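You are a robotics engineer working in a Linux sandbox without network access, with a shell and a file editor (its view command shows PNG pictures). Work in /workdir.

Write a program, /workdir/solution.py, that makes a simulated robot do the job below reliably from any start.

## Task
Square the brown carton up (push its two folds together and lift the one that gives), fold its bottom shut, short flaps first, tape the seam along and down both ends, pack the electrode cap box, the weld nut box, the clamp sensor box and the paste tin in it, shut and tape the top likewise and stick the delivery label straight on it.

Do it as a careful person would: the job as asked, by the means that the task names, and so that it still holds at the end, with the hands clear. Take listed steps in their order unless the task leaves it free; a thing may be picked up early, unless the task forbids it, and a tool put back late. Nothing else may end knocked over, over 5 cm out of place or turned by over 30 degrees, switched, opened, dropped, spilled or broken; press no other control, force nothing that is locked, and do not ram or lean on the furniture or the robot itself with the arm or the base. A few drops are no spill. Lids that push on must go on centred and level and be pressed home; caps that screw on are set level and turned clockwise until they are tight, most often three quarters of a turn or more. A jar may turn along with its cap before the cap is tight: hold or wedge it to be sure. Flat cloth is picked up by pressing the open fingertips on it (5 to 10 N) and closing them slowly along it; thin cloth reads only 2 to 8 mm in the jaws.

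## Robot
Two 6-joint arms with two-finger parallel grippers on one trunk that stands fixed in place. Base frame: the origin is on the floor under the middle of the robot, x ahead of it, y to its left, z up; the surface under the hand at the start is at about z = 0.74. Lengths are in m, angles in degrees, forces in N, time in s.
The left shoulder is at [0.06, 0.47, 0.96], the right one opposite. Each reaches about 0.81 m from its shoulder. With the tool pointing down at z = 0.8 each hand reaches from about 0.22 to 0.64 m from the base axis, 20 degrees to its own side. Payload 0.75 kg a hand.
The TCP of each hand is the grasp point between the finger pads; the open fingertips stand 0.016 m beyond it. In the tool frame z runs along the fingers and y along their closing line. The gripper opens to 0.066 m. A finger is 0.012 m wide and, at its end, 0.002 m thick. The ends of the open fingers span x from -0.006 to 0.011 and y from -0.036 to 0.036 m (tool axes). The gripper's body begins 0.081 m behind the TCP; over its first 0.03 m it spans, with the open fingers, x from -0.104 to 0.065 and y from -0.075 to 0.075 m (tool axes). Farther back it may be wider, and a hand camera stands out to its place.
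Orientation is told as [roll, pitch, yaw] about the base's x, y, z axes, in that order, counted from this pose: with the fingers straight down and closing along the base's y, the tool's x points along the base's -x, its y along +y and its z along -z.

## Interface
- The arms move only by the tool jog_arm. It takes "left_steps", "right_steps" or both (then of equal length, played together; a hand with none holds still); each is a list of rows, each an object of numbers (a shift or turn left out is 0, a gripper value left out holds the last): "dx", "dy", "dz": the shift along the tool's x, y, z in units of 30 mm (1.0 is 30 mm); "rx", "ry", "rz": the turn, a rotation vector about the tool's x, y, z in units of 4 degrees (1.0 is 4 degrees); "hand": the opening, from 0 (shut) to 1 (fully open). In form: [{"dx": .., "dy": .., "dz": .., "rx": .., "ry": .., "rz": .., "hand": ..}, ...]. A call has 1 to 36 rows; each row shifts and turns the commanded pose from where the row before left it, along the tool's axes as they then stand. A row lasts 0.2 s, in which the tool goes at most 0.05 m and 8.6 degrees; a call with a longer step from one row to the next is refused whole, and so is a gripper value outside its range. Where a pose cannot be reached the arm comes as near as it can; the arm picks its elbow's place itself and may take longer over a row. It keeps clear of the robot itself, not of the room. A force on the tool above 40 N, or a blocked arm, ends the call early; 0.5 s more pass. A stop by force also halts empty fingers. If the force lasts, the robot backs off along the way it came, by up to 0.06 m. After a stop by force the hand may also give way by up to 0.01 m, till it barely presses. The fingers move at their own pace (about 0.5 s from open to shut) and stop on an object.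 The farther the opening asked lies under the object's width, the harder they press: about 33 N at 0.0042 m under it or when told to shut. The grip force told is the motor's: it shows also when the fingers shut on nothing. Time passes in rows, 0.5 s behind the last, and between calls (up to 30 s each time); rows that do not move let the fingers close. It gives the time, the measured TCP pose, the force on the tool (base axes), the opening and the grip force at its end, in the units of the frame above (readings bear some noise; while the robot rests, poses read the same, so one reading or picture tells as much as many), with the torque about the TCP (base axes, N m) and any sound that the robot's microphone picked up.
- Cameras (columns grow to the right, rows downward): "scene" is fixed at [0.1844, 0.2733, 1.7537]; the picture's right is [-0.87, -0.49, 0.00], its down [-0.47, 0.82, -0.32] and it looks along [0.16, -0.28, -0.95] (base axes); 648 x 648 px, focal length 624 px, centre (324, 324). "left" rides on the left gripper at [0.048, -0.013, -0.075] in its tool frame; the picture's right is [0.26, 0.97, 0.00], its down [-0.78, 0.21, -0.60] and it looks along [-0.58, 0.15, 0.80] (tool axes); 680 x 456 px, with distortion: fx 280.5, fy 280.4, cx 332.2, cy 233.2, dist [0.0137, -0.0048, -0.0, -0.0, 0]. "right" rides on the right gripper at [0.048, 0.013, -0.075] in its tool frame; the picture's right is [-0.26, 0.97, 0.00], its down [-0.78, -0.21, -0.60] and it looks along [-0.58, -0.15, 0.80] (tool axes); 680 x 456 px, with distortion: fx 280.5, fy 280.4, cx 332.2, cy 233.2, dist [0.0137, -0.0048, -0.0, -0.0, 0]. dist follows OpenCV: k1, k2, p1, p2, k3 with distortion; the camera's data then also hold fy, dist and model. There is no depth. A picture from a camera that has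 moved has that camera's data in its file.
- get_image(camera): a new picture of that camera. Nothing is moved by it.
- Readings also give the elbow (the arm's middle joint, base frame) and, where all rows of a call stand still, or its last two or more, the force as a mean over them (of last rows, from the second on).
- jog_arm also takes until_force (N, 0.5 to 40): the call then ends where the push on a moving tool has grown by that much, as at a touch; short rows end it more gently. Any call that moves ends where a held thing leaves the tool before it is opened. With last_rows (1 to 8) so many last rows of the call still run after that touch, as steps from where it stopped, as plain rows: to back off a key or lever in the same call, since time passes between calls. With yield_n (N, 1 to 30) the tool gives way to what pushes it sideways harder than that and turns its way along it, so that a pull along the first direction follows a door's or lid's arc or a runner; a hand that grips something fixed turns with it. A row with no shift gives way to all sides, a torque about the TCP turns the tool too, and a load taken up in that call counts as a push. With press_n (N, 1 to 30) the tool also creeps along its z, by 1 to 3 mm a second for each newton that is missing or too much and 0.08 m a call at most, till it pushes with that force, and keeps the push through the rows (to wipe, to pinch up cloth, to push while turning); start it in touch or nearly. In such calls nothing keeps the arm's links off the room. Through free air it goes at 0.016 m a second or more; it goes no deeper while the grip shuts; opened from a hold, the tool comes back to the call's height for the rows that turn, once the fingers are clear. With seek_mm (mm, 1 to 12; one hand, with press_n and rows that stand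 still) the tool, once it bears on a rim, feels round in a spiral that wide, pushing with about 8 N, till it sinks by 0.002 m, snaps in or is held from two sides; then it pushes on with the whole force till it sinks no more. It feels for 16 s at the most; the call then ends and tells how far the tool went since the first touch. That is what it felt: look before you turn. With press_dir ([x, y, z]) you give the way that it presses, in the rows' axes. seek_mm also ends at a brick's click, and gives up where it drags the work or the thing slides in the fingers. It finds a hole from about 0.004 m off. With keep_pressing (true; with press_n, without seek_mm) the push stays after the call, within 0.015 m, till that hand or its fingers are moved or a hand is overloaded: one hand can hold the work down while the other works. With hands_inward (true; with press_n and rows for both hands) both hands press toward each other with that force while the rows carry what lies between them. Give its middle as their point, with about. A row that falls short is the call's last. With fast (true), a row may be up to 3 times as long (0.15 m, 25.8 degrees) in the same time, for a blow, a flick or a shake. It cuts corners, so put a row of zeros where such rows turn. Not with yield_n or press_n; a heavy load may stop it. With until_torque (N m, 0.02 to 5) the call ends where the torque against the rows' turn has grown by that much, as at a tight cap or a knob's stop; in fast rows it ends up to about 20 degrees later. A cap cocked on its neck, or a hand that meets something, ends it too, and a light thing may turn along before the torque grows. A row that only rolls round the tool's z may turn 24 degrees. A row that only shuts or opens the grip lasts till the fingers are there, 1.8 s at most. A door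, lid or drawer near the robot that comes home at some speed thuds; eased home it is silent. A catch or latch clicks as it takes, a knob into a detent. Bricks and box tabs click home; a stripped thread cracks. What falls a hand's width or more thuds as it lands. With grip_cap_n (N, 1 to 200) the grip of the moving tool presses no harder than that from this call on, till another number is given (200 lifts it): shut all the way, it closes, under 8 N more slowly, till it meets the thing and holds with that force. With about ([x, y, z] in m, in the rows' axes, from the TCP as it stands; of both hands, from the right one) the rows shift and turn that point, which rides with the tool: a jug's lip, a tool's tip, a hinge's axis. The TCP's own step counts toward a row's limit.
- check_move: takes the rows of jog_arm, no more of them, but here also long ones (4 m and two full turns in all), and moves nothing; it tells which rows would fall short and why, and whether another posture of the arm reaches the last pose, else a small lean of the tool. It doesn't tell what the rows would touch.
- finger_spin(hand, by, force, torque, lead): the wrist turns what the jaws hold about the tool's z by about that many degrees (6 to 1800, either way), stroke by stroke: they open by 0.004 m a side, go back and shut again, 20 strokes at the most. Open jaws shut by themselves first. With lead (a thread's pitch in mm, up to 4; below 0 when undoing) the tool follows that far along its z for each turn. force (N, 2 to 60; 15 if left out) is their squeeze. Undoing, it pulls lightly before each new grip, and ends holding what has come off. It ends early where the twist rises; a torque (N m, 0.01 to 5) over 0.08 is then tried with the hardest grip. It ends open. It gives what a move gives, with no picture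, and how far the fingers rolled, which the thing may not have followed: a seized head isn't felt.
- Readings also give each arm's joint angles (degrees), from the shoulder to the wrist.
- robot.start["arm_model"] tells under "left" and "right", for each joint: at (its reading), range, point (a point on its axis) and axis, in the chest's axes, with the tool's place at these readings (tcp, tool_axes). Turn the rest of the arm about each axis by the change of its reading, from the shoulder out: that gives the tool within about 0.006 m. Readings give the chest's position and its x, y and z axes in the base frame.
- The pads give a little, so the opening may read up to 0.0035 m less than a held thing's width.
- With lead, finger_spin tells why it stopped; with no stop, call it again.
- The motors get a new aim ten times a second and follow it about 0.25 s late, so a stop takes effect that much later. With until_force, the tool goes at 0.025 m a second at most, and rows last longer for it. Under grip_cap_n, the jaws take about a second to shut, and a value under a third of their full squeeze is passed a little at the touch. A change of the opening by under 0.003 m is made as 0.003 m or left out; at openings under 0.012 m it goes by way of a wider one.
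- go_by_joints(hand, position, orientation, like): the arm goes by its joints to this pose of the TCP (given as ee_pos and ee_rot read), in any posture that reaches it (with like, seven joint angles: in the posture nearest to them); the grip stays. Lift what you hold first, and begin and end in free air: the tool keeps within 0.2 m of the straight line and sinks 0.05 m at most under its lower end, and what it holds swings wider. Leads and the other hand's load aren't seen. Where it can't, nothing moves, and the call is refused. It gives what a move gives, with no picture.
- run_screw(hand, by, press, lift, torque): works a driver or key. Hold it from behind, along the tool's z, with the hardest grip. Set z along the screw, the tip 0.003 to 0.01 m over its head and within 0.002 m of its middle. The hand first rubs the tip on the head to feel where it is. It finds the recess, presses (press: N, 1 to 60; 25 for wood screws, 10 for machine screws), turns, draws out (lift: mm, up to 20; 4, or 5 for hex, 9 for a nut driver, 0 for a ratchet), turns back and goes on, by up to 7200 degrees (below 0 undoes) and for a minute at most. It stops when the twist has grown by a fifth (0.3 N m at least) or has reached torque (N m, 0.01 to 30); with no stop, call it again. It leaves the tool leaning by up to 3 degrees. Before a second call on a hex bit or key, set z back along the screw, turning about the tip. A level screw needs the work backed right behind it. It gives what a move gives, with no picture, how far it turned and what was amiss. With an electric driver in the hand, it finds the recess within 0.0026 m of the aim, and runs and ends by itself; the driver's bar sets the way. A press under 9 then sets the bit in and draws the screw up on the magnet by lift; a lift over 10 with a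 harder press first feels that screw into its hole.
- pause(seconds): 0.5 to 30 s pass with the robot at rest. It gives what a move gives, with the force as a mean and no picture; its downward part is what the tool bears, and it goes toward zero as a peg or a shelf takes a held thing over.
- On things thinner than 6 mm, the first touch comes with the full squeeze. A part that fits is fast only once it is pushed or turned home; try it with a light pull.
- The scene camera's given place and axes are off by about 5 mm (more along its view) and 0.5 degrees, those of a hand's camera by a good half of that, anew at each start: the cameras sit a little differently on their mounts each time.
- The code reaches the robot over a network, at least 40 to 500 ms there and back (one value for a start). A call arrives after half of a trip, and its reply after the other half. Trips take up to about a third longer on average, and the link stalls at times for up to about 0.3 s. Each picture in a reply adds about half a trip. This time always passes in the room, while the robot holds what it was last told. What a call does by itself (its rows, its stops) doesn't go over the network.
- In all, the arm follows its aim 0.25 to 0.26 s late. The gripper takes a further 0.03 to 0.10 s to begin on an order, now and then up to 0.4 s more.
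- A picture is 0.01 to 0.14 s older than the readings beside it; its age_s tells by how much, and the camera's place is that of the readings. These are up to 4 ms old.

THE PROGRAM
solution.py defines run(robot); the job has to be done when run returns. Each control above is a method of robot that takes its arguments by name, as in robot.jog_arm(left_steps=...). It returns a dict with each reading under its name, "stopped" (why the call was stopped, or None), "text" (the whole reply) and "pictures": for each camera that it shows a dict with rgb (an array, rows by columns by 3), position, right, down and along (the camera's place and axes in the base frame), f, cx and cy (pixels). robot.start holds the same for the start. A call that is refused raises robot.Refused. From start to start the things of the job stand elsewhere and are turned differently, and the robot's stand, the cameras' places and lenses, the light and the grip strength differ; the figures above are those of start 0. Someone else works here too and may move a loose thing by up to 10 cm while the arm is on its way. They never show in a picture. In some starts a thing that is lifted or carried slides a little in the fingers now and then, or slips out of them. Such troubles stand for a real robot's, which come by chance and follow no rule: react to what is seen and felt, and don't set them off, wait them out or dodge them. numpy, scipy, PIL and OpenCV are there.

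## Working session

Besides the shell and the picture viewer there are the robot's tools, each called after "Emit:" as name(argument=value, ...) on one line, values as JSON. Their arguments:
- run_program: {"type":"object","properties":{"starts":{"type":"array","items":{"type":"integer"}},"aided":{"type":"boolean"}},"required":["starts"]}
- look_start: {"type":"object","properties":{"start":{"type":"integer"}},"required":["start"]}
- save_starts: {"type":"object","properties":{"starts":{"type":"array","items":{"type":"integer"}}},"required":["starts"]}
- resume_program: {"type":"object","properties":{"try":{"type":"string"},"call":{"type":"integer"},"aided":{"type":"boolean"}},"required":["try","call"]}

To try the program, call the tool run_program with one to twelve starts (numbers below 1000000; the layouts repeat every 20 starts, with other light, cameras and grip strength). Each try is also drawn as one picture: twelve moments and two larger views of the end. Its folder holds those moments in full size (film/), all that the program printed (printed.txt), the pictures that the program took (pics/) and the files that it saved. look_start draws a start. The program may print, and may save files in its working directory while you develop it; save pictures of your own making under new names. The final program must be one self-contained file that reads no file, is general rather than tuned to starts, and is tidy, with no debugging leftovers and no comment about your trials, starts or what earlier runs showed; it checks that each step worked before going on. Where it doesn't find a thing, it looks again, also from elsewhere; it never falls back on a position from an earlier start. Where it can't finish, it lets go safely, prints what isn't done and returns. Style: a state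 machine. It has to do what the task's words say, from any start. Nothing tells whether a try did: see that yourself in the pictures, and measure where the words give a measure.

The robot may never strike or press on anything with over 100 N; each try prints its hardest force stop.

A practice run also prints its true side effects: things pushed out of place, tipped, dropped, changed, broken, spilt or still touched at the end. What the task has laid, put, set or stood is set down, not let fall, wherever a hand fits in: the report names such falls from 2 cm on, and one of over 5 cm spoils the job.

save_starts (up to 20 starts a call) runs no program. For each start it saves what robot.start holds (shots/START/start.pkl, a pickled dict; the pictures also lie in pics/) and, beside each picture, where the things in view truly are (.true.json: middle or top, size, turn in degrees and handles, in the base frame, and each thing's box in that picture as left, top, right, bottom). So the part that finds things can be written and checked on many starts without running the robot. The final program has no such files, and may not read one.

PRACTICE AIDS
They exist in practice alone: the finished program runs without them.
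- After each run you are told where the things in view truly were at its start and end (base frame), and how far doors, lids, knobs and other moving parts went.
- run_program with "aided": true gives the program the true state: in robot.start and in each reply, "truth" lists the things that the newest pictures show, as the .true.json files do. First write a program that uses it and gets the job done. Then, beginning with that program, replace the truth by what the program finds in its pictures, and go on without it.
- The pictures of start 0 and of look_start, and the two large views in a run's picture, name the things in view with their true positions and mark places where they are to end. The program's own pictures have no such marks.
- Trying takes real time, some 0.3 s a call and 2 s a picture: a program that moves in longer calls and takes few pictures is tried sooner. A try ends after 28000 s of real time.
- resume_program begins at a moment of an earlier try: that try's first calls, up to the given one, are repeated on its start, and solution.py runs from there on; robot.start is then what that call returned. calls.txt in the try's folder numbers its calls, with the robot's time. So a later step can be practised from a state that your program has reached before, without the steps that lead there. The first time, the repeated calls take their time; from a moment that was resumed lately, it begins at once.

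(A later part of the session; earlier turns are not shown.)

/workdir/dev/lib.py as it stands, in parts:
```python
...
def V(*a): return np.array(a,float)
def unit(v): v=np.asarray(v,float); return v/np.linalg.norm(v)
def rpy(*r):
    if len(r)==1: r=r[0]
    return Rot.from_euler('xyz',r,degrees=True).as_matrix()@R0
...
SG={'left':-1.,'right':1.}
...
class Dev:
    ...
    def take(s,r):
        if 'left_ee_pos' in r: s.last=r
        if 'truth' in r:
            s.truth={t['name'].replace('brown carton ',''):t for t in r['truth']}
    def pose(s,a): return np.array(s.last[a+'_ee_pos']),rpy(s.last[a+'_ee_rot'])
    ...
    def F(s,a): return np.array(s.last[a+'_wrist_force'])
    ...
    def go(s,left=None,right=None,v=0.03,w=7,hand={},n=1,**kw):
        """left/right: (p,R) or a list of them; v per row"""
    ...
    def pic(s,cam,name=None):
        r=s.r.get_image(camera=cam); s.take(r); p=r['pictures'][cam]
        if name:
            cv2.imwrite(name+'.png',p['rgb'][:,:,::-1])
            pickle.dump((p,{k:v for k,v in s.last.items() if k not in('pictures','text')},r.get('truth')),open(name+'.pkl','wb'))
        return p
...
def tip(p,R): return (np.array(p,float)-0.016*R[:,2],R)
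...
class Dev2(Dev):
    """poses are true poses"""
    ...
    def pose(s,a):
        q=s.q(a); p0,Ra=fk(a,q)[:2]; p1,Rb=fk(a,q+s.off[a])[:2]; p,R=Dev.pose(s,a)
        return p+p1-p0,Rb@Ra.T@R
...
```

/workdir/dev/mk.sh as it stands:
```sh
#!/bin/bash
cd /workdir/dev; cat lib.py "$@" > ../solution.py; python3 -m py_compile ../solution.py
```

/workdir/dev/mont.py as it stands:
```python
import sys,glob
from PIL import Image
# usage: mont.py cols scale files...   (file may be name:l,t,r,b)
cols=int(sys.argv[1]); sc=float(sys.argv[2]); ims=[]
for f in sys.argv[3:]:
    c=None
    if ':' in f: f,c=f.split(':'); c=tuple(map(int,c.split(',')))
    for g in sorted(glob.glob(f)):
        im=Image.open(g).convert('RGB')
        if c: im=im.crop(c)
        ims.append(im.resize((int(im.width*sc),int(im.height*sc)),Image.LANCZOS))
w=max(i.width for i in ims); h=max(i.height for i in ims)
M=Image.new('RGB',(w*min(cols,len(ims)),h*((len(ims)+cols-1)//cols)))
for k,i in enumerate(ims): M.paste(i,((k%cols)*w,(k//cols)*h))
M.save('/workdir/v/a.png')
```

Emit:
resume_program(try="009_start7", call=21, aided=true)

```text
start 7: the program ran to its end; ended at 75 s after 27 calls; force stops 1, the hardest at 40 N; side effects: none; picture: runs/010_start7/film.png
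truly, at the start (base frame, m): brown carton middle [0.335, -0.165, 0.742], turned -90.0 degrees; electrode cap box middle [0.25, 0.025, 0.754], turned -2.0 degrees; brown carton inside top [0.29, -0.165, 0.828], turned -90.0 degrees; weld nut box middle [0.396, 0.162, 0.759], turned -178.0 degrees; clamp sensor box middle [0.402, 0.024, 0.757], turned 55.0 degrees; paste tin middle [0.276, 0.214, 0.758], turned 58.0 degrees; delivery label middle [0.5, 0.075, 0.815], turned -90.0 degrees; brown carton back top flap middle [0.429, -0.335, 0.752], turned to 0.0 degrees (shut 90.0, open 0.0); brown carton back wall middle [0.335, -0.335, 0.752], turned to 178.0 degrees (shut 90.0, open 0.0); leaflet middle [0.669, -0.27, 0.873], turned -90.0 degrees; brown carton front top flap middle [0.429, -0.165, 0.742], turned to 0.0 degrees (shut 90.0, open 0.0); brown carton left top flap middle [0.425, -0.13, 0.749], turned to 0.0 degrees (shut 90.0, open 0.0); brown carton left wall middle [0.335, -0.13, 0.749], turned to 2.0 degrees (shut 90.0, open 0.0); brown carton back bottom flap middle [0.241, -0.335, 0.752], turned to 0.0 degrees (shut 90.0, open 0.0); red tape gun middle [0.374, -0.566, 0.769], turned 10.0 degrees; brown carton front bottom flap middle [0.241, -0.165, 0.742], turned to 0.0 degrees (shut 90.0, open 0.0)
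truly, at the end (base frame, m): brown carton middle [0.348, -0.159, 0.742], turned -92.0 degrees; electrode cap box middle [0.25, 0.025, 0.754], turned -2.0 degrees; brown carton inside top [0.304, -0.158, 0.828], turned -92.0 degrees; weld nut box middle [0.396, 0.162, 0.759], turned -178.0 degrees; clamp sensor box middle [0.407, 0.024, 0.757], turned 58.0 degrees; paste tin middle [0.276, 0.214, 0.758], turned 58.0 degrees; delivery label middle [0.5, 0.075, 0.815], turned -90.0 degrees; brown carton left wall middle [0.35, -0.124, 0.749], turned to 2.0 degrees (shut 90.0, open 0.0); brown carton right wall middle [0.341, -0.364, 0.745], turned to 2.0 degrees (shut 90.0, open 0.0); brown carton left bottom flap middle [0.26, -0.121, 0.749], turned to 0.0 degrees (shut 90.0, open 0.0); brown carton back wall middle [0.342, -0.329, 0.752], turned to 178.0 degrees (shut 90.0, open 0.0); brown carton left top flap middle [0.44, -0.128, 0.749], turned to 0.0 degrees (shut 90.0, open 0.0); brown carton right top flap middle [0.431, -0.367, 0.745], turned to -0.0 degrees (shut 90.0, open 0.0); brown carton front bottom flap middle [0.255, -0.156, 0.742], turned to 0.1 degrees (shut 90.0, open 0.0); brown carton back bottom flap middle [0.249, -0.326, 0.752], turned to 0.0 degrees (shut 90.0, open 0.0); brown carton back top flap middle [0.436, -0.333, 0.752], turned to 0.0 degrees (shut 90.0, open 0.0)
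truly, parts that move: brown carton back top flap turns from 90 (shut) to 0 (open) degrees: 0 at the start, 0 to 0 on the way, 0 at the end; brown carton back wall turns from 90 (shut) to 0 (open) degrees: 178 at the start, 173.3 to 178 on the way, 178 at the end; brown carton front top flap turns from 90 (shut) to 0 (open) degrees: 0 at the start, 0 to 0 on the way, 0 at the end; brown carton left top flap turns from 90 (shut) to 0 (open) degrees: 0 at the start, 0 to 0 on the way, 0 at the end; brown carton left wall turns from 90 (shut) to 0 (open) degrees: 2 at the start, 2 to 6.7 on the way, 2 at the end; brown carton back bottom flap turns from 90 (shut) to 0 (open) degrees: 0 at the start, 0 to 0 on the way, 0 at the end; brown carton front bottom flap turns from 90 (shut) to 0 (open) degrees: 0 at the start, 0 to 0.1 on the way, 0.1 at the end; brown carton left bottom flap turns from 90 (shut) to 0 (open) degrees: 0 at the start, 0 to 0 on the way, 0 at the end
r the stop); the commanded pose is now the measured one
7 FL [ 2. -2.  1.] FR [ 8. -2. -5.] L [ 0.342 -0.03   0.757] R [ 0.339 -0.452  0.771] [0.349, -0.159, 0.743] -92.0 1 5.3
10 FL [  7. -10.   1.] FR [-7.  3.  3.] L [ 0.342 -0.03   0.756] R [ 0.335 -0.44   0.782] [0.349, -0.159, 0.742] -92.0 0 2.0
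14 FL [ 7. -8.  0.] FR [-7.  2.  1.] L [ 0.342 -0.03   0.756] R [ 0.334 -0.442  0.792] [0.349, -0.159, 0.742] -92.0 0 2.0
20 FL [ 6. -9. -0.] FR [-7.  3.  2.] L [ 0.342 -0.03   0.756] R [ 0.335 -0.442  0.809] [0.349, -0.159, 0.742] -92.0 0 2.0
30 FL [ 6. -7. -0.] FR [-8.  4.  2.] L [ 0.342 -0.03   0.756] R [ 0.335 -0.434  0.834] [0.349, -0.159, 0.742] -92.0 0 2.0
45 FL [ 5. -6. -0.] FR [-6.  3.  4.] L [ 0.342 -0.03   0.756] R [ 0.334 -0.411  0.864] [0.349, -0.159, 0.742] -92.0 0 2.0
60 FL [ 7. -9. -2.] FR [ 6. -2. -7.] L [ 0.34  -0.028  0.754] R [ 0.338 -0.377  0.883] [0.349, -0.159, 0.742] -92.0 0 2.0
75 FL [ 6. -6. -2.] FR [ 8. -3. -8.] L [ 0.338 -0.028  0.753] R [ 0.337 -0.337  0.896] [0.349, -0.159, 0.742] -92.0 0 2.0
70 FL [ 5. -6. -1.] FR [-6.  2.  1.] L [ 0.338 -0.028  0.753] R [ 0.335 -0.347  0.894] [0.348, -0.159, 0.742] -92.0 0 2.0
60 FL [ 4. -5. -2.] FR [-6.  3.  4.] L [ 0.338 -0.028  0.753] R [ 0.336 -0.372  0.883] [0.348, -0.159, 0.742] -92.0 0 2.0
50 FL [ 5. -4. -2.] FR [-7.  2.  4.] L [ 0.338 -0.028  0.753] R [ 0.336 -0.395  0.867] [0.348, -0.159, 0.742] -92.0 0 2.0
40 FL [ 4. -4. -1.] FR [ 3. -1. -6.] L [ 0.338 -0.028  0.753] R [ 0.335 -0.413  0.848] [0.348, -0.159, 0.742] -92.0 0 2.0
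75 FL [ 4. -6. -6.] FR [ 6. -1. -8.] L [ 0.336 -0.027  0.752] R [ 0.338 -0.335  0.889] [0.348, -0.159, 0.742] -92.0 0 2.0
85 FL [ 3. -5. -6.] FR [ 8. -2. -8.] L [ 0.336 -0.026  0.752] R [ 0.337 -0.308  0.895] [0.348, -0.159, 0.742] -92.0 0 2.0
92 FL [ 3. -6. -5.] FR [ 8. -2. -7.] L [ 0.336 -0.026  0.752] R [ 0.337 -0.289  0.896] [0.348, -0.159, 0.742] -92.0 0 2.0
85 FL [ 3. -4. -5.] FR [ 4.  1. -5.] L [ 0.336 -0.026  0.753] R [ 0.336 -0.307  0.895] [0.348, -0.159, 0.742] -92.0 0 2.0
75 FL [ 1. -4. -4.] FR [-7.  2.  3.] L [ 0.336 -0.027  0.753] R [ 0.335 -0.333  0.894] [0.348, -0.159, 0.742] -92.0 0 2.0
65 FL [ 2. -3. -4.] FR [-7.  3.  5.] L [ 0.336 -0.027  0.753] R [ 0.335 -0.357  0.885] [0.348, -0.159, 0.742] -92.0 0 2.0
50 FL [ 1. -3. -5.] FR [-6.  4.  5.] L [ 0.336 -0.026  0.753] R [ 0.335 -0.39   0.864] [0.348, -0.159, 0.742] -92.0 0 2.0
wait FL [ 2. -1. -4.] FR [-2.  2.  3.] L [ 0.337 -0.026  0.754] R [ 0.337 -0.391  0.864] [0.348, -0.159, 0.742] -92.0 0 2.0
```

```bash
cd /workdir/runs/010_start7; head -8 printed.txt;  python3 ../../dev/mont.py 3 0.7 'r3.png' 'l3.png' 's3.png:0,150,648,606' 'r4.png' 'l4.png' 's4.png:0,150,648,606'
```

```text
STOPPED stopped in row 2 (left hand): the force on the tool passed its limit at 40 N (the readings are from after the stop); the commanded pose is now the measured one
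7 FL [ 2. -2.  1.] FR [ 8. -2. -5.] L [ 0.342 -0.03   0.757] R [ 0.339 -0.452  0.771] [0.349, -0.159, 0.743] -92.0 1 5.3
10 FL [  7. -10.   1.] FR [-7.  3.  3.] L [ 0.342 -0.03   0.756] R [ 0.335 -0.44   0.782] [0.349, -0.159, 0.742] -92.0 0 2.0
14 FL [ 7. -8.  0.] FR [-7.  2.  1.] L [ 0.342 -0.03   0.756] R [ 0.334 -0.442  0.792] [0.349, -0.159, 0.742] -92.0 0 2.0
20 FL [ 6. -9. -0.] FR [-7.  3.  2.] L [ 0.342 -0.03   0.756] R [ 0.335 -0.442  0.809] [0.349, -0.159, 0.742] -92.0 0 2.0
30 FL [ 6. -7. -0.] FR [-8.  4.  2.] L [ 0.342 -0.03   0.756] R [ 0.335 -0.434  0.834] [0.349, -0.159, 0.742] -92.0 0 2.0
45 FL [ 5. -6. -0.] FR [-6.  3.  4.] L [ 0.342 -0.03   0.756] R [ 0.334 -0.411  0.864] [0.349, -0.159, 0.742] -92.0 0 2.0
60 FL [ 7. -9. -2.] FR [ 6. -2. -7.] L [ 0.34  -0.028  0.754] R [ 0.338 -0.377  0.883] [0.349, -0.159, 0.742] -92.0 0 2.0
```

View /workdir/v/a.png

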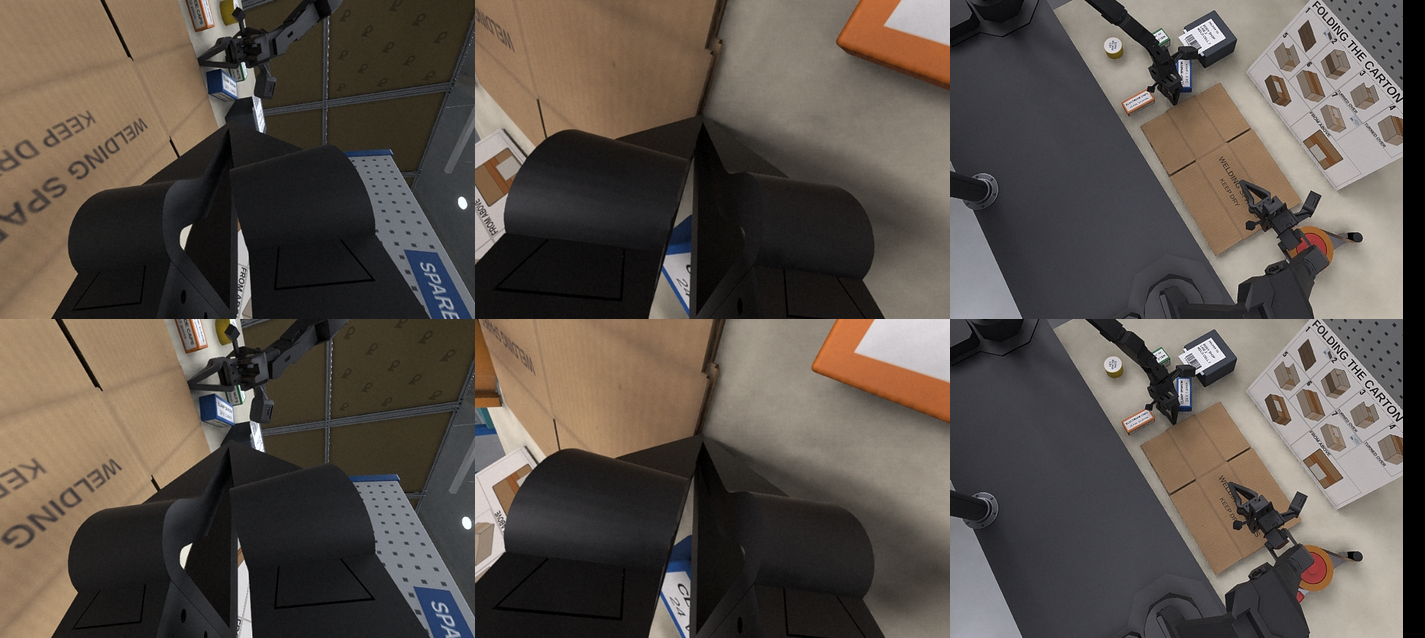

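```bash
cd /workdir/dev; cat >> lib.py <<'EOF'
import copy,glob
class D3(Dev2):
    def __init__(s,robot,start,frm=None):
        s.hist=[]; Dev2.__init__(s,robot,start)
        if frm:
            H=pickle.load(open(glob.glob('/workdir/runs/%03d_start%d/cmdlog.pkl'%(frm,start))[0],'rb'))
            s.hist=[h for h in H if h[0]<=robot.start['time']+1e-6]; _,s.cmd,s.raw,s.qc=copy.deepcopy(s.hist[-1])
    def play(s,*a,**k):
        r=Dev2.play(s,*a,**k); s.hist.append(copy.deepcopy((r['time'],s.cmd,s.raw,s.qc))); pickle.dump(s.hist,open('cmdlog.pkl','wb')); return r
    def st(s,tag='',arms='lr'):
        c=s.truth.get('brown carton',{}); t='%s t%.0f'%(tag,s.last['time'])
        for a in SG:
            if a[0] in arms: t+=' %s%s F%s'%(a[0].upper(),(s.pose(a)[0]*1000).round().astype(int).tolist(),s.F(a).round().astype(int).tolist())
        t+=' C%s %s %s '%(c.get('centre'),c.get('yaw'),c.get('tilt'))
        for k,u in sorted(s.truth.items()):
            if 'now' in u and (abs(u['now'])>0.6) and k not in('back wall',) and not(k=='right wall' and 'left wall' in s.truth): w=k.split(); t+=' %s%s:%.0f'%({'back':'K'}.get(w[0],w[0][0].upper()),w[1][0],u['now'])
        snd=[l for l in s.last.get('text','').split('\n') if 'sound' in l or 'heard' in l]
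        print(t.replace(', ',','),*snd)
    def pics(s,n,cams='srl'):
        for c in('scene','right','left'):
            if c[0] in cams: s.pic(c,'%s_%s'%(n,c[0]))
EOF
cat > e2.py <<'EOF'
def run(robot):
    d=D3(robot,7)
    x=0.325
    RL,RR=rpy(-30,0,0),rpy(10,0,0)
    d.go(right=tip((x,-0.47,0.86),RR),left=tip((x,-0.033,0.86),RL),hand={'left':0,'right':0})
    d.pic('scene')
    yl=-0.045; yr=yl-0.41
    d.go(right=tip((x,yr-0.014,0.77),RR),left=tip((x,yl+0.014,0.77),RL),v=0.02)
    d.go(right=tip((x,yr-0.014,0.739),RR),left=tip((x,yl+0.014,0.739),RL),v=0.02)
    for k in (0,20,30):
        r=d.go(right=tip((x,yr-0.004+k/1000,0.74+k/6000),RR),left=tip((x,yl+0.005-k/2500,0.74),RL),v=0.003); d.st(k)
    yB=yl-0.24+0.003
    def R_(a,r=0.168,dy=0.0):
        return tip(V(x,yB+dy-r*np.cos(np.radians(a)),0.74+r*np.sin(np.radians(a))),rpy(min(10+max(0,a-8)*1.3,75),0,0))
    for a,r,dl in ((6,.148,-7),(10,.155,-5),(14,.162,-1),(20,.168,3),(30,.168,5),(45,.166,6),(60,.163,6),(75,.16,6)):
        d.go(right=R_(a,r),left=tip((x,yl+dl/1000,0.741),rpy(-30-max(0,a-45)/4,0,0)),v=0.008); d.st(a)
    d.pics('a')
    for a in (60,45):
        d.go(right=R_(a,.16),v=0.008); d.st(a)
    for a in (75,85,92):
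        d.go(right=R_(a,.155),left=tip((x,yl+0.008,0.745),rpy(-42,0,0)),v=0.008); d.st(a)
    d.pics('b')
    for a in (80,65,50):
        d.go(right=R_(a,.155),v=0.008); d.st(a)
    d.take(robot.pause(seconds=10)); d.st('wait')
EOF
./mk.sh e2.py
```

```text
(no output)
```

Emit:
run_program(starts=[7], aided=true)

```text
start 7: the program ran to its end; ended at 53 s after 30 calls; force stops 0; side effects: spares right is still touched; picture: runs/011_start7/film.png
truly, at the start (base frame, m): brown carton middle [0.335, -0.165, 0.742], turned -90.0 degrees; electrode cap box middle [0.25, 0.025, 0.754], turned -2.0 degrees; brown carton inside top [0.29, -0.165, 0.828], turned -90.0 degrees; weld nut box middle [0.396, 0.162, 0.759], turned -178.0 degrees; clamp sensor box middle [0.402, 0.024, 0.757], turned 55.0 degrees; paste tin middle [0.276, 0.214, 0.758], turned 58.0 degrees; delivery label middle [0.5, 0.075, 0.815], turned -90.0 degrees; brown carton back top flap middle [0.429, -0.335, 0.752], turned to 0.0 degrees (shut 90.0, open 0.0); brown carton back wall middle [0.335, -0.335, 0.752], turned to 178.0 degrees (shut 90.0, open 0.0); leaflet middle [0.669, -0.27, 0.873], turned -90.0 degrees; brown carton front top flap middle [0.429, -0.165, 0.742], turned to 0.0 degrees (shut 90.0, open 0.0); brown carton left top flap middle [0.425, -0.13, 0.749], turned to 0.0 degrees (shut 90.0, open 0.0); brown carton left wall middle [0.335, -0.13, 0.749], turned to 2.0 degrees (shut 90.0, open 0.0); brown carton back bottom flap middle [0.241, -0.335, 0.752], turned to 0.0 degrees (shut 90.0, open 0.0); red tape gun middle [0.374, -0.566, 0.769], turned 10.0 degrees; brown carton front bottom flap middle [0.241, -0.165, 0.742], turned to 0.0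 degrees (shut 90.0, open 0.0)
truly, at the end (base frame, m): brown carton middle [0.34, -0.154, 0.774], turned -90.0 degrees; electrode cap box middle [0.25, 0.025, 0.754], turned -2.0 degrees; brown carton inside top [0.295, -0.13, 0.858], turned -90.0 degrees; weld nut box middle [0.396, 0.162, 0.759], turned -178.0 degrees; clamp sensor box middle [0.403, 0.024, 0.757], turned 56.0 degrees; paste tin middle [0.276, 0.214, 0.758], turned 58.0 degrees; delivery label middle [0.5, 0.075, 0.815], turned -90.0 degrees; brown carton right wall middle [0.341, -0.341, 0.853], turned to 16.7 degrees (shut 90.0, open 0.0); brown carton left wall middle [0.34, -0.108, 0.791], turned to 16.7 degrees (shut 90.0, open 0.0); brown carton right bottom flap middle [0.251, -0.342, 0.853], turned to -0.0 degrees (shut 90.0, open 0.0); brown carton back wall middle [0.341, -0.296, 0.87], turned to 163.3 degrees (shut 90.0, open 0.0); brown carton right top flap middle [0.431, -0.341, 0.853], turned to -0.0 degrees (shut 90.0, open 0.0); brown carton left bottom flap middle [0.25, -0.109, 0.791], turned to 0.0 degrees (shut 90.0, open 0.0); brown carton back bottom flap middle [0.247, -0.296, 0.87], turned to 0.0 degrees (shut 90.0, open 0.0); brown carton left top flap middle [0.43, -0.108, 0.791], turned to 0.0 degrees (shut 90.0, open 0.0); brown carton back top flap middle [0.435, -0.295, 0.87], turned to 0.0 degrees (shut 90.0, open 0.0)
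truly, parts that move: brown carton back top flap turns from 90 (shut) to 0 (open) degrees: 0 at the start, 0 to 0 on the way, 0 at the end; brown carton back wall turns from 90 (shut) to 0 (open) degrees: 178 at the start, 139 to 178 on the way, 163.3 at the end; brown carton front top flap turns from 90 (shut) to 0 (open) degrees: 0 at the start, 0 to 0 on the way, 0 at the end; brown carton left top flap turns from 90 (shut) to 0 (open) degrees: 0 at the start, 0 to 0 on the way, 0 at the end; brown carton left wall turns from 90 (shut) to 0 (open) degrees: 2 at the start, 2 to 41 on the way, 16.7 at the end; brown carton back bottom flap turns from 90 (shut) to 0 (open) degrees: 0 at the start, 0 to 0 on the way, 0 at the end; brown carton front bottom flap turns from 90 (shut) to 0 (open) degrees: 0 at the start, 0 to 0.1 on the way, 0.1 at the end; brown carton left bottom flap turns from 90 (shut) to 0 (open) degrees: 0 at the start, 0 to 0 on the way, 0 at the end
0 t8 L[326,-31,757] F[-6,11,5] R[330,-460,758] F[5,-1,0] C[0.335,-0.165,0.742] -90.0 0  Lw:2
20 t10 L[330,-33,756] F[-10,21,12] R[330,-455,758] F[7,-13,-8] C[0.339,-0.161,0.742] -91.0 0  Lw:2
30 t12 L[336,-32,756] F[-12,29,15] R[331,-454,759] F[8,-21,-6] C[0.343,-0.16,0.742] -91.0 0  Lw:3
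6 t13 L[336,-32,756] F[-10,24,12] R[332,-453,770] F[5,-19,-8] C[0.344,-0.16,0.742] -91.0 0  Lw:6
10 t14 L[336,-32,756] F[-5,16,11] R[331,-451,782] F[5,-13,-5] C[0.344,-0.16,0.742] -91.0 0  Lw:10
14 t15 L[337,-33,756] F[5,2,8] R[325,-451,791] F[0,-8,-7] C[0.343,-0.161,0.743] -92.0 1  Lw:12
20 t17 L[337,-32,756] F[8,-8,1] R[324,-451,809] F[-2,-4,-7] C[0.342,-0.161,0.75] -92.0 4  Lw:10
30 t18 L[337,-30,756] F[9,-7,2] R[327,-446,837] F[-7,-5,3] C[0.343,-0.158,0.759] -92.0 8  Lw:10
45 t20 L[335,-27,754] F[6,-5,0] R[326,-414,866] F[-6,0,2] C[0.342,-0.157,0.745] -92.0 1  Lw:41
60 t22 L[335,-27,753] F[8,-5,0] R[328,-379,888] F[-1,-1,3] C[0.343,-0.153,0.775] -91.0 16  Lw:23
75 t24 L[335,-26,753] F[7,-3,2] R[328,-340,898] F[8,-4,-7] C[0.344,-0.149,0.788] -91.0 23  Lw:21
60 t28 L[335,-26,753] F[5,-2,0] R[325,-375,885] F[-7,4,3] C[0.343,-0.153,0.779] -91.0 18  Lw:18
45 t30 L[335,-26,753] F[5,-2,-1] R[323,-404,860] F[0,0,-6] C[0.343,-0.154,0.77] -91.0 13  Lw:18
75 t32 L[330,-25,752] F[5,-6,-5] R[330,-339,895] F[4,-2,4] C[0.343,-0.148,0.787] -89.0 22  Lw:22
85 t34 L[329,-25,752] F[4,-5,-4] R[328,-312,898] F[8,-5,-7] C[0.342,-0.144,0.796] -89.0 27  Lw:19
92 t35 L[329,-25,752] F[3,-4,-4] R[328,-292,899] F[7,-2,-7] C[0.343,-0.142,0.8] -89.0 29  Lw:25
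80 t39 L[328,-25,752] F[4,-4,-5] R[324,-321,898] F[-7,2,3] C[0.341,-0.145,0.794] -90.0 26  Lw:18
65 t41 L[326,-26,752] F[4,-4,-6] R[324,-360,886] F[-7,4,3] C[0.34,-0.152,0.783] -90.0 20  Lw:17
50 t42 L[326,-26,753] F[3,-2,-5] R[323,-391,864] F[-2,2,-7] C[0.339,-0.154,0.775] -90.0 16  Lw:17
wait t53 L[326,-26,754] F[2,-3,-2] R[324,-392,865] F[0,0,-6] C[0.34,-0.154,0.774] -90.0 16  Lw:17
```

```bash
cd /workdir/runs/011_start7; head -3 printed.txt;  python3 ../../dev/mont.py 3 0.7 'a_r.png' 'a_l.png' 'a_s.png:0,150,648,606' 'b_r.png' 'b_l.png' 'b_s.png:0,150,648,606'
```

```text
0 t8 L[326,-31,757] F[-6,11,5] R[330,-460,758] F[5,-1,0] C[0.335,-0.165,0.742] -90.0 0  Lw:2
20 t10 L[330,-33,756] F[-10,21,12] R[330,-455,758] F[7,-13,-8] C[0.339,-0.161,0.742] -91.0 0  Lw:2
30 t12 L[336,-32,756] F[-12,29,15] R[331,-454,759] F[8,-21,-6] C[0.343,-0.16,0.742] -91.0 0  Lw:3
```

View /workdir/v/a.png

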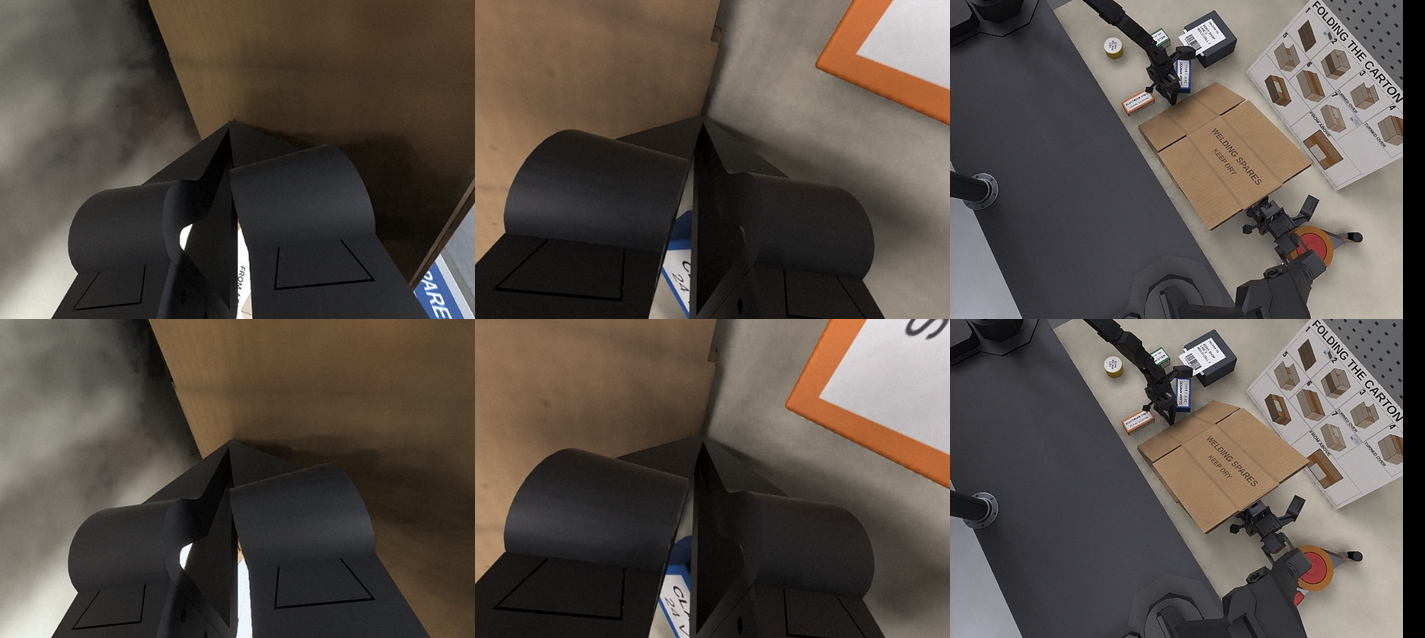

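```bash
cd /workdir/dev; cat > e2b.py <<'EOF'
def run(robot):
    d=D3(robot,7,11)
    d.pic('scene')
    x=0.325;yl=-0.045
    yB=yl-0.24+0.004
    def R_(a,dl):
        c=V(x,yB-0.17*np.cos(np.radians(a)),0.7435+0.17*np.sin(np.radians(a)))
        u=unit(V(x,yB+0.24,0.7435)-c)
        return tip(c+V(0,-0.005,-0.010)+u*dl/1000,rpy(10-a*0.15,0,0))
    for a,dl,l in ((8,26,-7),(12,20,-5),(16,15,-2),(22,10,1),(30,8,4),(45,6,5),(60,5,6),(75,5,6)):
        d.go(right=R_(a,dl),left=tip((x,yl+l/1000,0.741),rpy(-30-max(0,a-45)/4,0,0)),v=0.008); d.st(a)
    for a in (90,100):
        d.go(right=R_(a,5),left=tip((x,yl+0.008,0.745),rpy(-42,0,0)),v=0.008); d.st(a)
    d.pics('a')
    for a in (85,70,55):
        d.go(right=R_(a,0),v=0.008); d.st(a)
    d.take(robot.pause(seconds=10)); d.st('wait')
    d.pics('b')
EOF
./mk.sh e2b.py; head -9 ../runs/011_start7/calls.txt
```

```text
1 2.5 s jog_arm
2 2.8 s get_image
3 4.7 s jog_arm
4 6.0 s jog_arm
5 7.7 s jog_arm
6 10.0 s jog_arm
7 11.6 s jog_arm
8 12.8 s jog_arm
9 14.1 s jog_arm
```

Emit:
resume_program(try="011_start7", call=7, aided=true)

```text
start 7: the program ran to its end; ended at 49 s after 21 calls; force stops 0; side effects: spares right is still touched; picture: runs/012_start7/film.png
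truly, at the start (base frame, m): brown carton middle [0.335, -0.165, 0.742], turned -90.0 degrees; electrode cap box middle [0.25, 0.025, 0.754], turned -2.0 degrees; brown carton inside top [0.29, -0.165, 0.828], turned -90.0 degrees; weld nut box middle [0.396, 0.162, 0.759], turned -178.0 degrees; clamp sensor box middle [0.402, 0.024, 0.757], turned 55.0 degrees; paste tin middle [0.276, 0.214, 0.758], turned 58.0 degrees; delivery label middle [0.5, 0.075, 0.815], turned -90.0 degrees; brown carton back top flap middle [0.429, -0.335, 0.752], turned to 0.0 degrees (shut 90.0, open 0.0); brown carton back wall middle [0.335, -0.335, 0.752], turned to 178.0 degrees (shut 90.0, open 0.0); leaflet middle [0.669, -0.27, 0.873], turned -90.0 degrees; brown carton front top flap middle [0.429, -0.165, 0.742], turned to 0.0 degrees (shut 90.0, open 0.0); brown carton left top flap middle [0.425, -0.13, 0.749], turned to 0.0 degrees (shut 90.0, open 0.0); brown carton left wall middle [0.335, -0.13, 0.749], turned to 2.0 degrees (shut 90.0, open 0.0); brown carton back bottom flap middle [0.241, -0.335, 0.752], turned to 0.0 degrees (shut 90.0, open 0.0); red tape gun middle [0.374, -0.566, 0.769], turned 10.0 degrees; brown carton front bottom flap middle [0.241, -0.165, 0.742], turned to 0.0 degrees (shut 90.0, open 0.0)
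truly, at the end (base frame, m): brown carton middle [0.339, -0.177, 0.742], turned -92.0 degrees; electrode cap box middle [0.25, 0.025, 0.754], turned -2.0 degrees; weld nut box middle [0.396, 0.162, 0.759], turned -178.0 degrees; clamp sensor box middle [0.404, 0.024, 0.757], turned 56.0 degrees; paste tin middle [0.276, 0.214, 0.758], turned 58.0 degrees; delivery label middle [0.5, 0.075, 0.815], turned -90.0 degrees; brown carton right wall middle [0.334, -0.338, 0.818], turned to 62.7 degrees (shut 90.0, open 0.0); brown carton left wall middle [0.341, -0.095, 0.82], turned to 62.7 degrees (shut 90.0, open 0.0); brown carton left bottom flap middle [0.252, -0.092, 0.82], turned to 0.0 degrees (shut 90.0, open 0.0); brown carton right bottom flap middle [0.244, -0.335, 0.818], turned to -0.0 degrees (shut 90.0, open 0.0); brown carton back wall middle [0.336, -0.255, 0.897], turned to 117.3 degrees (shut 90.0, open 0.0); brown carton left top flap middle [0.431, -0.097, 0.82], turned to 0.0 degrees (shut 90.0, open 0.0); brown carton back bottom flap middle [0.243, -0.252, 0.897], turned to 0.0 degrees (shut 90.0, open 0.0); brown carton back top flap middle [0.43, -0.258, 0.897], turned to 0.0 degrees (shut 90.0, open 0.0); brown carton front bottom flap middle [0.245, -0.174, 0.742], turned to 0.1 degrees (shut 90.0, open 0.0); brown carton front top flap middle [0.433, -0.18, 0.742], turned to 0.1 degrees (shut 90.0, open 0.0)
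truly, parts that move: brown carton back top flap turns from 90 (shut) to 0 (open) degrees: 0 at the start, 0 to 0 on the way, 0 at the end; brown carton back wall turns from 90 (shut) to 0 (open) degrees: 178 at the start, 70.5 to 178 on the way, 117.3 at the end; brown carton front top flap turns from 90 (shut) to 0 (open) degrees: 0 at the start, 0 to 0.1 on the way, 0.1 at the end; brown carton left top flap turns from 90 (shut) to 0 (open) degrees: 0 at the start, 0 to 0 on the way, 0 at the end; brown carton left wall turns from 90 (shut) to 0 (open) degrees: 2 at the start, 2 to 109.5 on the way, 62.7 at the end; brown carton back bottom flap turns from 90 (shut) to 0 (open) degrees: 0 at the start, 0 to 0 on the way, 0 at the end; brown carton front bottom flap turns from 90 (shut) to 0 (open) degrees: 0 at the start, 0 to 0.1 on the way, 0.1 at the end; brown carton left bottom flap turns from 90 (shut) to 0 (open) degrees: 0 at the start, 0 to 0 on the way, 0 at the end
8 t13 L[336,-32,757] F[-12,27,14] R[332,-453,770] F[5,-20,-7] C[0.344,-0.16,0.742] -91.0 0  Lw:6
12 t14 L[337,-32,757] F[-4,14,11] R[330,-451,781] F[4,-14,-7] C[0.344,-0.16,0.742] -92.0 0  Lw:10
16 t16 L[338,-32,756] F[4,2,7] R[328,-449,792] F[4,-12,-7] C[0.344,-0.16,0.742] -92.0 0  Lw:14
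22 t17 L[338,-32,756] F[7,-2,3] R[325,-446,808] F[-1,-9,-8] C[0.343,-0.161,0.745] -93.0 2  Lw:15
30 t18 L[336,-29,754] F[6,-3,2] R[323,-434,830] F[-3,-6,-7] C[0.342,-0.158,0.744] -93.0 1  Lw:25
45 t21 L[336,-29,754] F[8,-6,-1] R[325,-409,865] F[-2,-6,-5] C[0.342,-0.159,0.742] -93.0 0  Lw:42
60 t23 L[336,-28,754] F[8,-7,-3] R[327,-377,893] F[-3,-9,1] C[0.342,-0.159,0.742] -92.0 0  Lw:56
75 t25 L[336,-27,753] F[8,-5,-1] R[329,-334,915] F[-6,-9,6] C[0.342,-0.159,0.743] -92.0 0  Lw:72
90 t27 L[334,-24,752] F[6,-7,-5] R[328,-286,918] F[-6,-7,1] C[0.341,-0.157,0.742] -92.0 0  Lw:89
100 t29 L[333,-23,752] F[6,-3,-3] R[328,-261,913] F[-7,-11,-2] C[0.339,-0.187,0.746] -92.0 1  Lw:109
85 t32 L[325,-27,752] F[3,-4,-4] R[327,-300,917] F[9,6,1] C[0.339,-0.183,0.742] -92.0 0  Lw:93
70 t34 L[325,-27,752] F[2,-4,-4] R[327,-343,909] F[8,4,2] C[0.339,-0.183,0.742] -92.0 0  Lw:79
55 t36 L[325,-27,752] F[3,-4,-3] R[327,-384,892] F[5,2,4] C[0.339,-0.179,0.742] -92.0 0  Lw:64
wait t47 L[325,-27,753] F[2,-3,-3] R[326,-384,891] F[1,1,2] C[0.339,-0.177,0.742] -92.0 0  Lw:63
```

```bash
cd /workdir/runs/012_start7; python3 ../../dev/mont.py 3 0.7 'a_r.png' 'a_l.png' 'a_s.png:0,150,648,606' 'b_r.png' 'b_l.png' 'b_s.png:0,150,648,606'
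```

```text
(no output)
```

View /workdir/v/a.png

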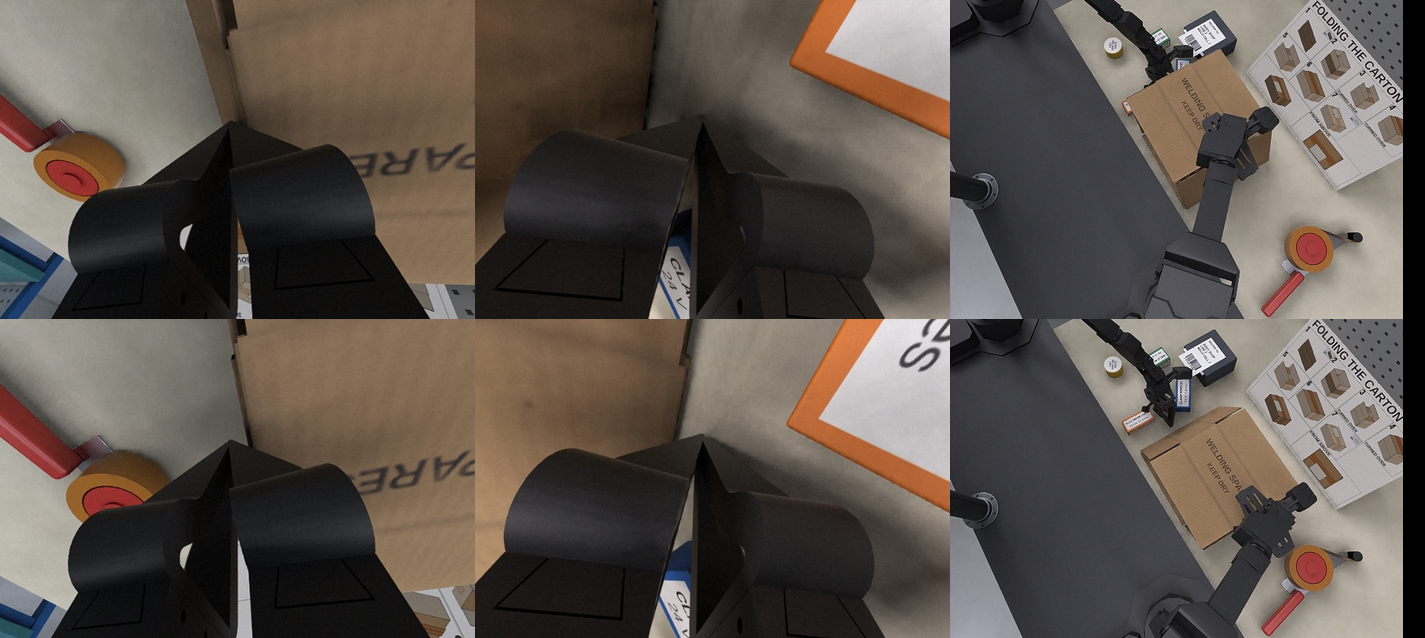

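```bash
cd /workdir/dev; cat > e2b.py <<'EOF'
def run(robot):
    d=D3(robot,7,12)
    d.pic('scene'); d.st()
    p=d.cmd['right'][0]
    d.go(right=(p+V(0,-0.02,0.012),None),v=0.005); d.st()
    d.go(right=(p+V(0,-0.04,0.05),None),v=0.005); d.st()
    for i in range(3):
        d.take(robot.pause(seconds=5)); d.st('wait')
    d.go(left=(d.cmd['left'][0]+V(0,0.05,0.15),None),right=(p+V(0,-0.2,0.1),None)); d.st()
    d.pics('b')
EOF
./mk.sh e2b.py; sed -n 15,21p ../runs/012_start7/calls.txt
```

```text
15 22.9 s jog_arm
16 24.9 s jog_arm
17 26.9 s jog_arm
18 28.6 s jog_arm
19 28.9 s get_image
20 29.3 s get_image
21 29.9 s get_image
```

Emit:
resume_program(try="012_start7", call=18, aided=true)

```text
start 7: the program ran to its end; ended at 55 s after 10 calls; force stops 0; side effects: none; picture: runs/013_start7/film.png
truly, at the start (base frame, m): brown carton middle [0.335, -0.165, 0.742], turned -90.0 degrees; electrode cap box middle [0.25, 0.025, 0.754], turned -2.0 degrees; brown carton inside top [0.29, -0.165, 0.828], turned -90.0 degrees; weld nut box middle [0.396, 0.162, 0.759], turned -178.0 degrees; clamp sensor box middle [0.402, 0.024, 0.757], turned 55.0 degrees; paste tin middle [0.276, 0.214, 0.758], turned 58.0 degrees; delivery label middle [0.5, 0.075, 0.815], turned -90.0 degrees; brown carton back top flap middle [0.429, -0.335, 0.752], turned to 0.0 degrees (shut 90.0, open 0.0); brown carton back wall middle [0.335, -0.335, 0.752], turned to 178.0 degrees (shut 90.0, open 0.0); leaflet middle [0.669, -0.27, 0.873], turned -90.0 degrees; brown carton front top flap middle [0.429, -0.165, 0.742], turned to 0.0 degrees (shut 90.0, open 0.0); brown carton left top flap middle [0.425, -0.13, 0.749], turned to 0.0 degrees (shut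 90.0, open 0.0); brown carton left wall middle [0.335, -0.13, 0.749], turned to 2.0 degrees (shut 90.0, open 0.0); brown carton back bottom flap middle [0.241, -0.335, 0.752], turned to 0.0 degrees (shut 90.0, open 0.0); red tape gun middle [0.374, -0.566, 0.769], turned 10.0 degrees; brown carton front bottom flap middle [0.241, -0.165, 0.742], turned to 0.0 degrees (shut 90.0, open 0.0)
truly, at the end (base frame, m): brown carton middle [0.337, -0.159, 0.742], turned -91.0 degrees; electrode cap box middle [0.25, 0.025, 0.754], turned -2.0 degrees; brown carton inside top [0.292, -0.158, 0.828], turned -91.0 degrees; weld nut box middle [0.396, 0.162, 0.759], turned -178.0 degrees; clamp sensor box middle [0.404, 0.024, 0.757], turned 56.0 degrees; paste tin middle [0.276, 0.214, 0.758], turned 58.0 degrees; delivery label middle [0.5, 0.075, 0.815], turned -90.0 degrees; brown carton left wall middle [0.338, -0.102, 0.801], turned to 41.0 degrees (shut 90.0, open 0.0); brown carton left bottom flap middle [0.248, -0.1, 0.801], turned to 0.0 degrees (shut 90.0, open 0.0); brown carton left top flap middle [0.428, -0.104, 0.801], turned to 0.0 degrees (shut 90.0, open 0.0); brown carton back wall middle [0.334, -0.287, 0.857], turned to 139.0 degrees (shut 90.0, open 0.0); brown carton right wall middle [0.333, -0.345, 0.798], turned to 41.0 degrees (shut 90.0, open 0.0); brown carton back bottom flap middle [0.24, -0.285, 0.857], turned to 0.0 degrees (shut 90.0, open 0.0); label feeder middle [0.526, 0.075, 0.777], turned -90.0 degrees; brown carton back top flap middle [0.428, -0.289, 0.857], turned to 0.0 degrees (shut 90.0, open 0.0); brown carton right bottom flap middle [0.243, -0.343, 0.798], turned to -0.0 degrees (shut 90.0, open 0.0)
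truly, parts that move: brown carton back top flap turns from 90 (shut) to 0 (open) degrees: 0 at the start, 0 to 0 on the way, 0 at the end; brown carton back wall turns from 90 (shut) to 0 (open) degrees: 178 at the start, 70.7 to 178 on the way, 139 at the end; brown carton front top flap turns from 90 (shut) to 0 (open) degrees: 0 at the start, 0 to 0.1 on the way, 0.1 at the end; brown carton left top flap turns from 90 (shut) to 0 (open) degrees: 0 at the start, 0 to 0 on the way, 0 at the end; brown carton left wall turns from 90 (shut) to 0 (open) degrees: 2 at the start, 2 to 109.3 on the way, 41 at the end; brown carton back bottom flap turns from 90 (shut) to 0 (open) degrees: 0 at the start, 0 to 0 on the way, 0 at the end; brown carton front bottom flap turns from 90 (shut) to 0 (open) degrees: 0 at the start, 0 to 0.1 on the way, 0.1 at the end; brown carton right wall turns from 90 (shut) to 0 (open) degrees: 2.6 at the start, 2.6 to 109.3 on the way, 41 at the end
 t29 L[333,-23,752] F[5,-3,-4] R[327,-261,913] F[-7,-12,-2] C[0.339,-0.188,0.746] -92.0 1  Lw:109
 t31 L[333,-23,752] F[5,-3,-4] R[329,-272,923] F[9,5,-2] C[0.341,-0.166,0.745] -92.0 1  Lw:96
 t33 L[326,-26,753] F[3,-3,-4] R[324,-292,957] F[1,0,-6] C[0.337,-0.159,0.742] -91.0 0  Lw:41
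wait t39 L[326,-26,753] F[2,-3,-3] R[324,-291,959] F[1,2,-5] C[0.337,-0.159,0.742] -91.0 0  Lw:41
wait t45 L[326,-27,753] F[1,-4,-3] R[325,-291,960] F[2,2,-3] C[0.337,-0.159,0.742] -91.0 0  Lw:41
wait t51 L[326,-27,754] F[1,-2,-3] R[325,-291,961] F[3,2,-3] C[0.337,-0.159,0.742] -91.0 0  Lw:41
 t53 L[325,21,901] F[8,-10,-5] R[326,-449,1010] F[4,1,-2] C[0.337,-0.159,0.742] -91.0 0  Lw:41
```

```bash
cd /workdir/dev; cat > e2b.py <<'EOF'
def run(robot):
    d=D3(robot,7,13)
    d.pic('scene'); d.st()
    R=rpy(0,0,0)
    d.go(right=tip((0.235,-0.25,0.95),R)); 
    d.go(right=tip((0.235,-0.25,0.865),R)); d.st('',arms='r')
    for z in (0.85,0.84,0.83,0.865,0.82,0.81,0.865):
        d.go(right=tip((0.235,-0.25,z),R),v=0.01); d.st(z,'r')
    d.pics('a','sr')
    d.go(right=tip((0.235,-0.25,1.0),R)); 
    for k,u in d.truth.items():
        if 'now' in u: print(k,u['centre'],u['pivot'],u.get('handles'),u['now'])
EOF
./mk.sh e2b.py; tail -3 ../runs/013_start7/calls.txt
```

```text
26 53.3 s get_image
27 53.8 s get_image
28 54.3 s get_image
```

Emit:
resume_program(try="013_start7", call=28, aided=true)

```text
start 7: the program ran to its end; ended at 72 s after 13 calls; force stops 0; side effects: none; picture: runs/014_start7/film.png
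truly, at the start (base frame, m): brown carton middle [0.335, -0.165, 0.742], turned -90.0 degrees; electrode cap box middle [0.25, 0.025, 0.754], turned -2.0 degrees; brown carton inside top [0.29, -0.165, 0.828], turned -90.0 degrees; weld nut box middle [0.396, 0.162, 0.759], turned -178.0 degrees; clamp sensor box middle [0.402, 0.024, 0.757], turned 55.0 degrees; paste tin middle [0.276, 0.214, 0.758], turned 58.0 degrees; delivery label middle [0.5, 0.075, 0.815], turned -90.0 degrees; brown carton back top flap middle [0.429, -0.335, 0.752], turned to 0.0 degrees (shut 90.0, open 0.0); brown carton back wall middle [0.335, -0.335, 0.752], turned to 178.0 degrees (shut 90.0, open 0.0); leaflet middle [0.669, -0.27, 0.873], turned -90.0 degrees; brown carton front top flap middle [0.429, -0.165, 0.742], turned to 0.0 degrees (shut 90.0, open 0.0); brown carton left top flap middle [0.425, -0.13, 0.749], turned to 0.0 degrees (shut 90.0, open 0.0); brown carton left wall middle [0.335, -0.13, 0.749], turned to 2.0 degrees (shut 90.0, open 0.0); brown carton back bottom flap middle [0.241, -0.335, 0.752], turned to 0.0 degrees (shut 90.0, open 0.0); red tape gun middle [0.374, -0.566, 0.769], turned 10.0 degrees; brown carton front bottom flap middle [0.241, -0.165, 0.742], turned to 0.0 degrees (shut 90.0, open 0.0)
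truly, at the end (base frame, m): brown carton middle [0.342, -0.151, 0.742], turned -94.0 degrees; electrode cap box middle [0.25, 0.025, 0.754], turned -2.0 degrees; brown carton inside top [0.298, -0.148, 0.828], turned -94.0 degrees; weld nut box middle [0.396, 0.162, 0.759], turned -178.0 degrees; clamp sensor box middle [0.404, 0.024, 0.757], turned 56.0 degrees; paste tin middle [0.276, 0.214, 0.758], turned 58.0 degrees; delivery label middle [0.5, 0.075, 0.815], turned -90.0 degrees; brown carton left wall middle [0.345, -0.108, 0.779], turned to 23.4 degrees (shut 90.0, open 0.0); brown carton left bottom flap middle [0.255, -0.102, 0.779], turned to 0.0 degrees (shut 90.0, open 0.0); brown carton back bottom flap middle [0.238, -0.3, 0.813], turned to 0.8 degrees (shut 90.0, open 0.0); brown carton left top flap middle [0.435, -0.115, 0.779], turned to 0.0 degrees (shut 90.0, open 0.0); brown carton back wall middle [0.331, -0.307, 0.813], turned to 156.6 degrees (shut 90.0, open 0.0); brown carton front bottom flap middle [0.249, -0.145, 0.742], turned to 0.1 degrees (shut 90.0, open 0.0); label feeder middle [0.526, 0.075, 0.777], turned -90.0 degrees; brown carton right bottom flap middle [0.239, -0.343, 0.776], turned to -0.0 degrees (shut 90.0, open 0.0); brown carton back top flap middle [0.425, -0.313, 0.813], turned to 0.0 degrees (shut 90.0, open 0.0)
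truly, parts that move: brown carton back top flap turns from 90 (shut) to 0 (open) degrees: 0 at the start, 0 to 0 on the way, 0 at the end; brown carton back wall turns from 90 (shut) to 0 (open) degrees: 178 at the start, 70.7 to 178 on the way, 156.6 at the end; brown carton front top flap turns from 90 (shut) to 0 (open) degrees: 0 at the start, 0 to 0.1 on the way, 0.1 at the end; brown carton left top flap turns from 90 (shut) to 0 (open) degrees: 0 at the start, 0 to 0 on the way, 0 at the end; brown carton left wall turns from 90 (shut) to 0 (open) degrees: 2 at the start, 2 to 109.3 on the way, 23.4 at the end; brown carton back bottom flap turns from 90 (shut) to 0 (open) degrees: 0 at the start, 0 to 0.8 on the way, 0.8 at the end; brown carton front bottom flap turns from 90 (shut) to 0 (open) degrees: 0 at the start, 0 to 0.1 on the way, 0.1 at the end; brown carton right wall turns from 90 (shut) to 0 (open) degrees: 109.1 at the start, 23.4 to 109.3 on the way, 23.4 at the end
 t54 L[325,22,901] F[8,-9,-6] R[325,-450,1010] F[4,1,-2] C[0.337,-0.159,0.742] -91.0 0  Lw:41
 t59 R[237,-249,884] F[2,2,5] C[0.337,-0.159,0.742] -91.0 0  Lw:41
0.85 t60 R[237,-249,869] F[1,2,6] C[0.337,-0.158,0.742] -92.0 0  Lw:39
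0.84 t61 R[238,-249,860] F[2,1,6] C[0.338,-0.156,0.742] -92.0 0  Lw:35
0.83 t62 R[238,-249,849] F[1,1,5] C[0.34,-0.154,0.742] -93.0 0  Kb:1 Lw:31
0.865 t64 R[235,-254,875] F[-1,1,-8] C[0.34,-0.154,0.742] -93.0 0  Kb:1 Lw:31
0.82 t66 R[239,-249,840] F[2,0,5] C[0.341,-0.152,0.742] -93.0 0  Kb:1 Lw:27
0.81 t67 R[239,-249,830] F[1,2,5] C[0.342,-0.151,0.742] -94.0 0  Kb:1 Lw:24
0.865 t69 R[235,-254,877] F[-1,-1,-7] C[0.342,-0.151,0.742] -94.0 0  Kb:1 Lw:23
left wall [0.345, -0.108, 0.779] [0.34, -0.187, 0.811] None 23.4
left bottom flap [0.255, -0.102, 0.779] [0.298, -0.105, 0.779] [[0.219, -0.125, 0.79]] 0.0
back bottom flap [0.238, -0.3, 0.813] [0.281, -0.303, 0.813] [[0.2, -0.337, 0.812]] 0.8
left top flap [0.435, -0.115, 0.779] [0.392, -0.112, 0.779] [[0.47, -0.117, 0.779]] 0.0
back wall [0.331, -0.307, 0.813] [0.323, -0.426, 0.811] None 156.6
front bottom flap [0.249, -0.145, 0.742] [0.292, -0.148, 0.742] [[0.217, -0.103, 0.742]] 0.1
right bottom flap [0.239, -0.343, 0.776] [0.282, -0.346, 0.776] [[0.206, -0.316, 0.765]] -0.0
front top flap [0.436, -0.158, 0.742] [0.393, -0.155, 0.742] [[0.47, -0.16, 0.742]] 0.1
```

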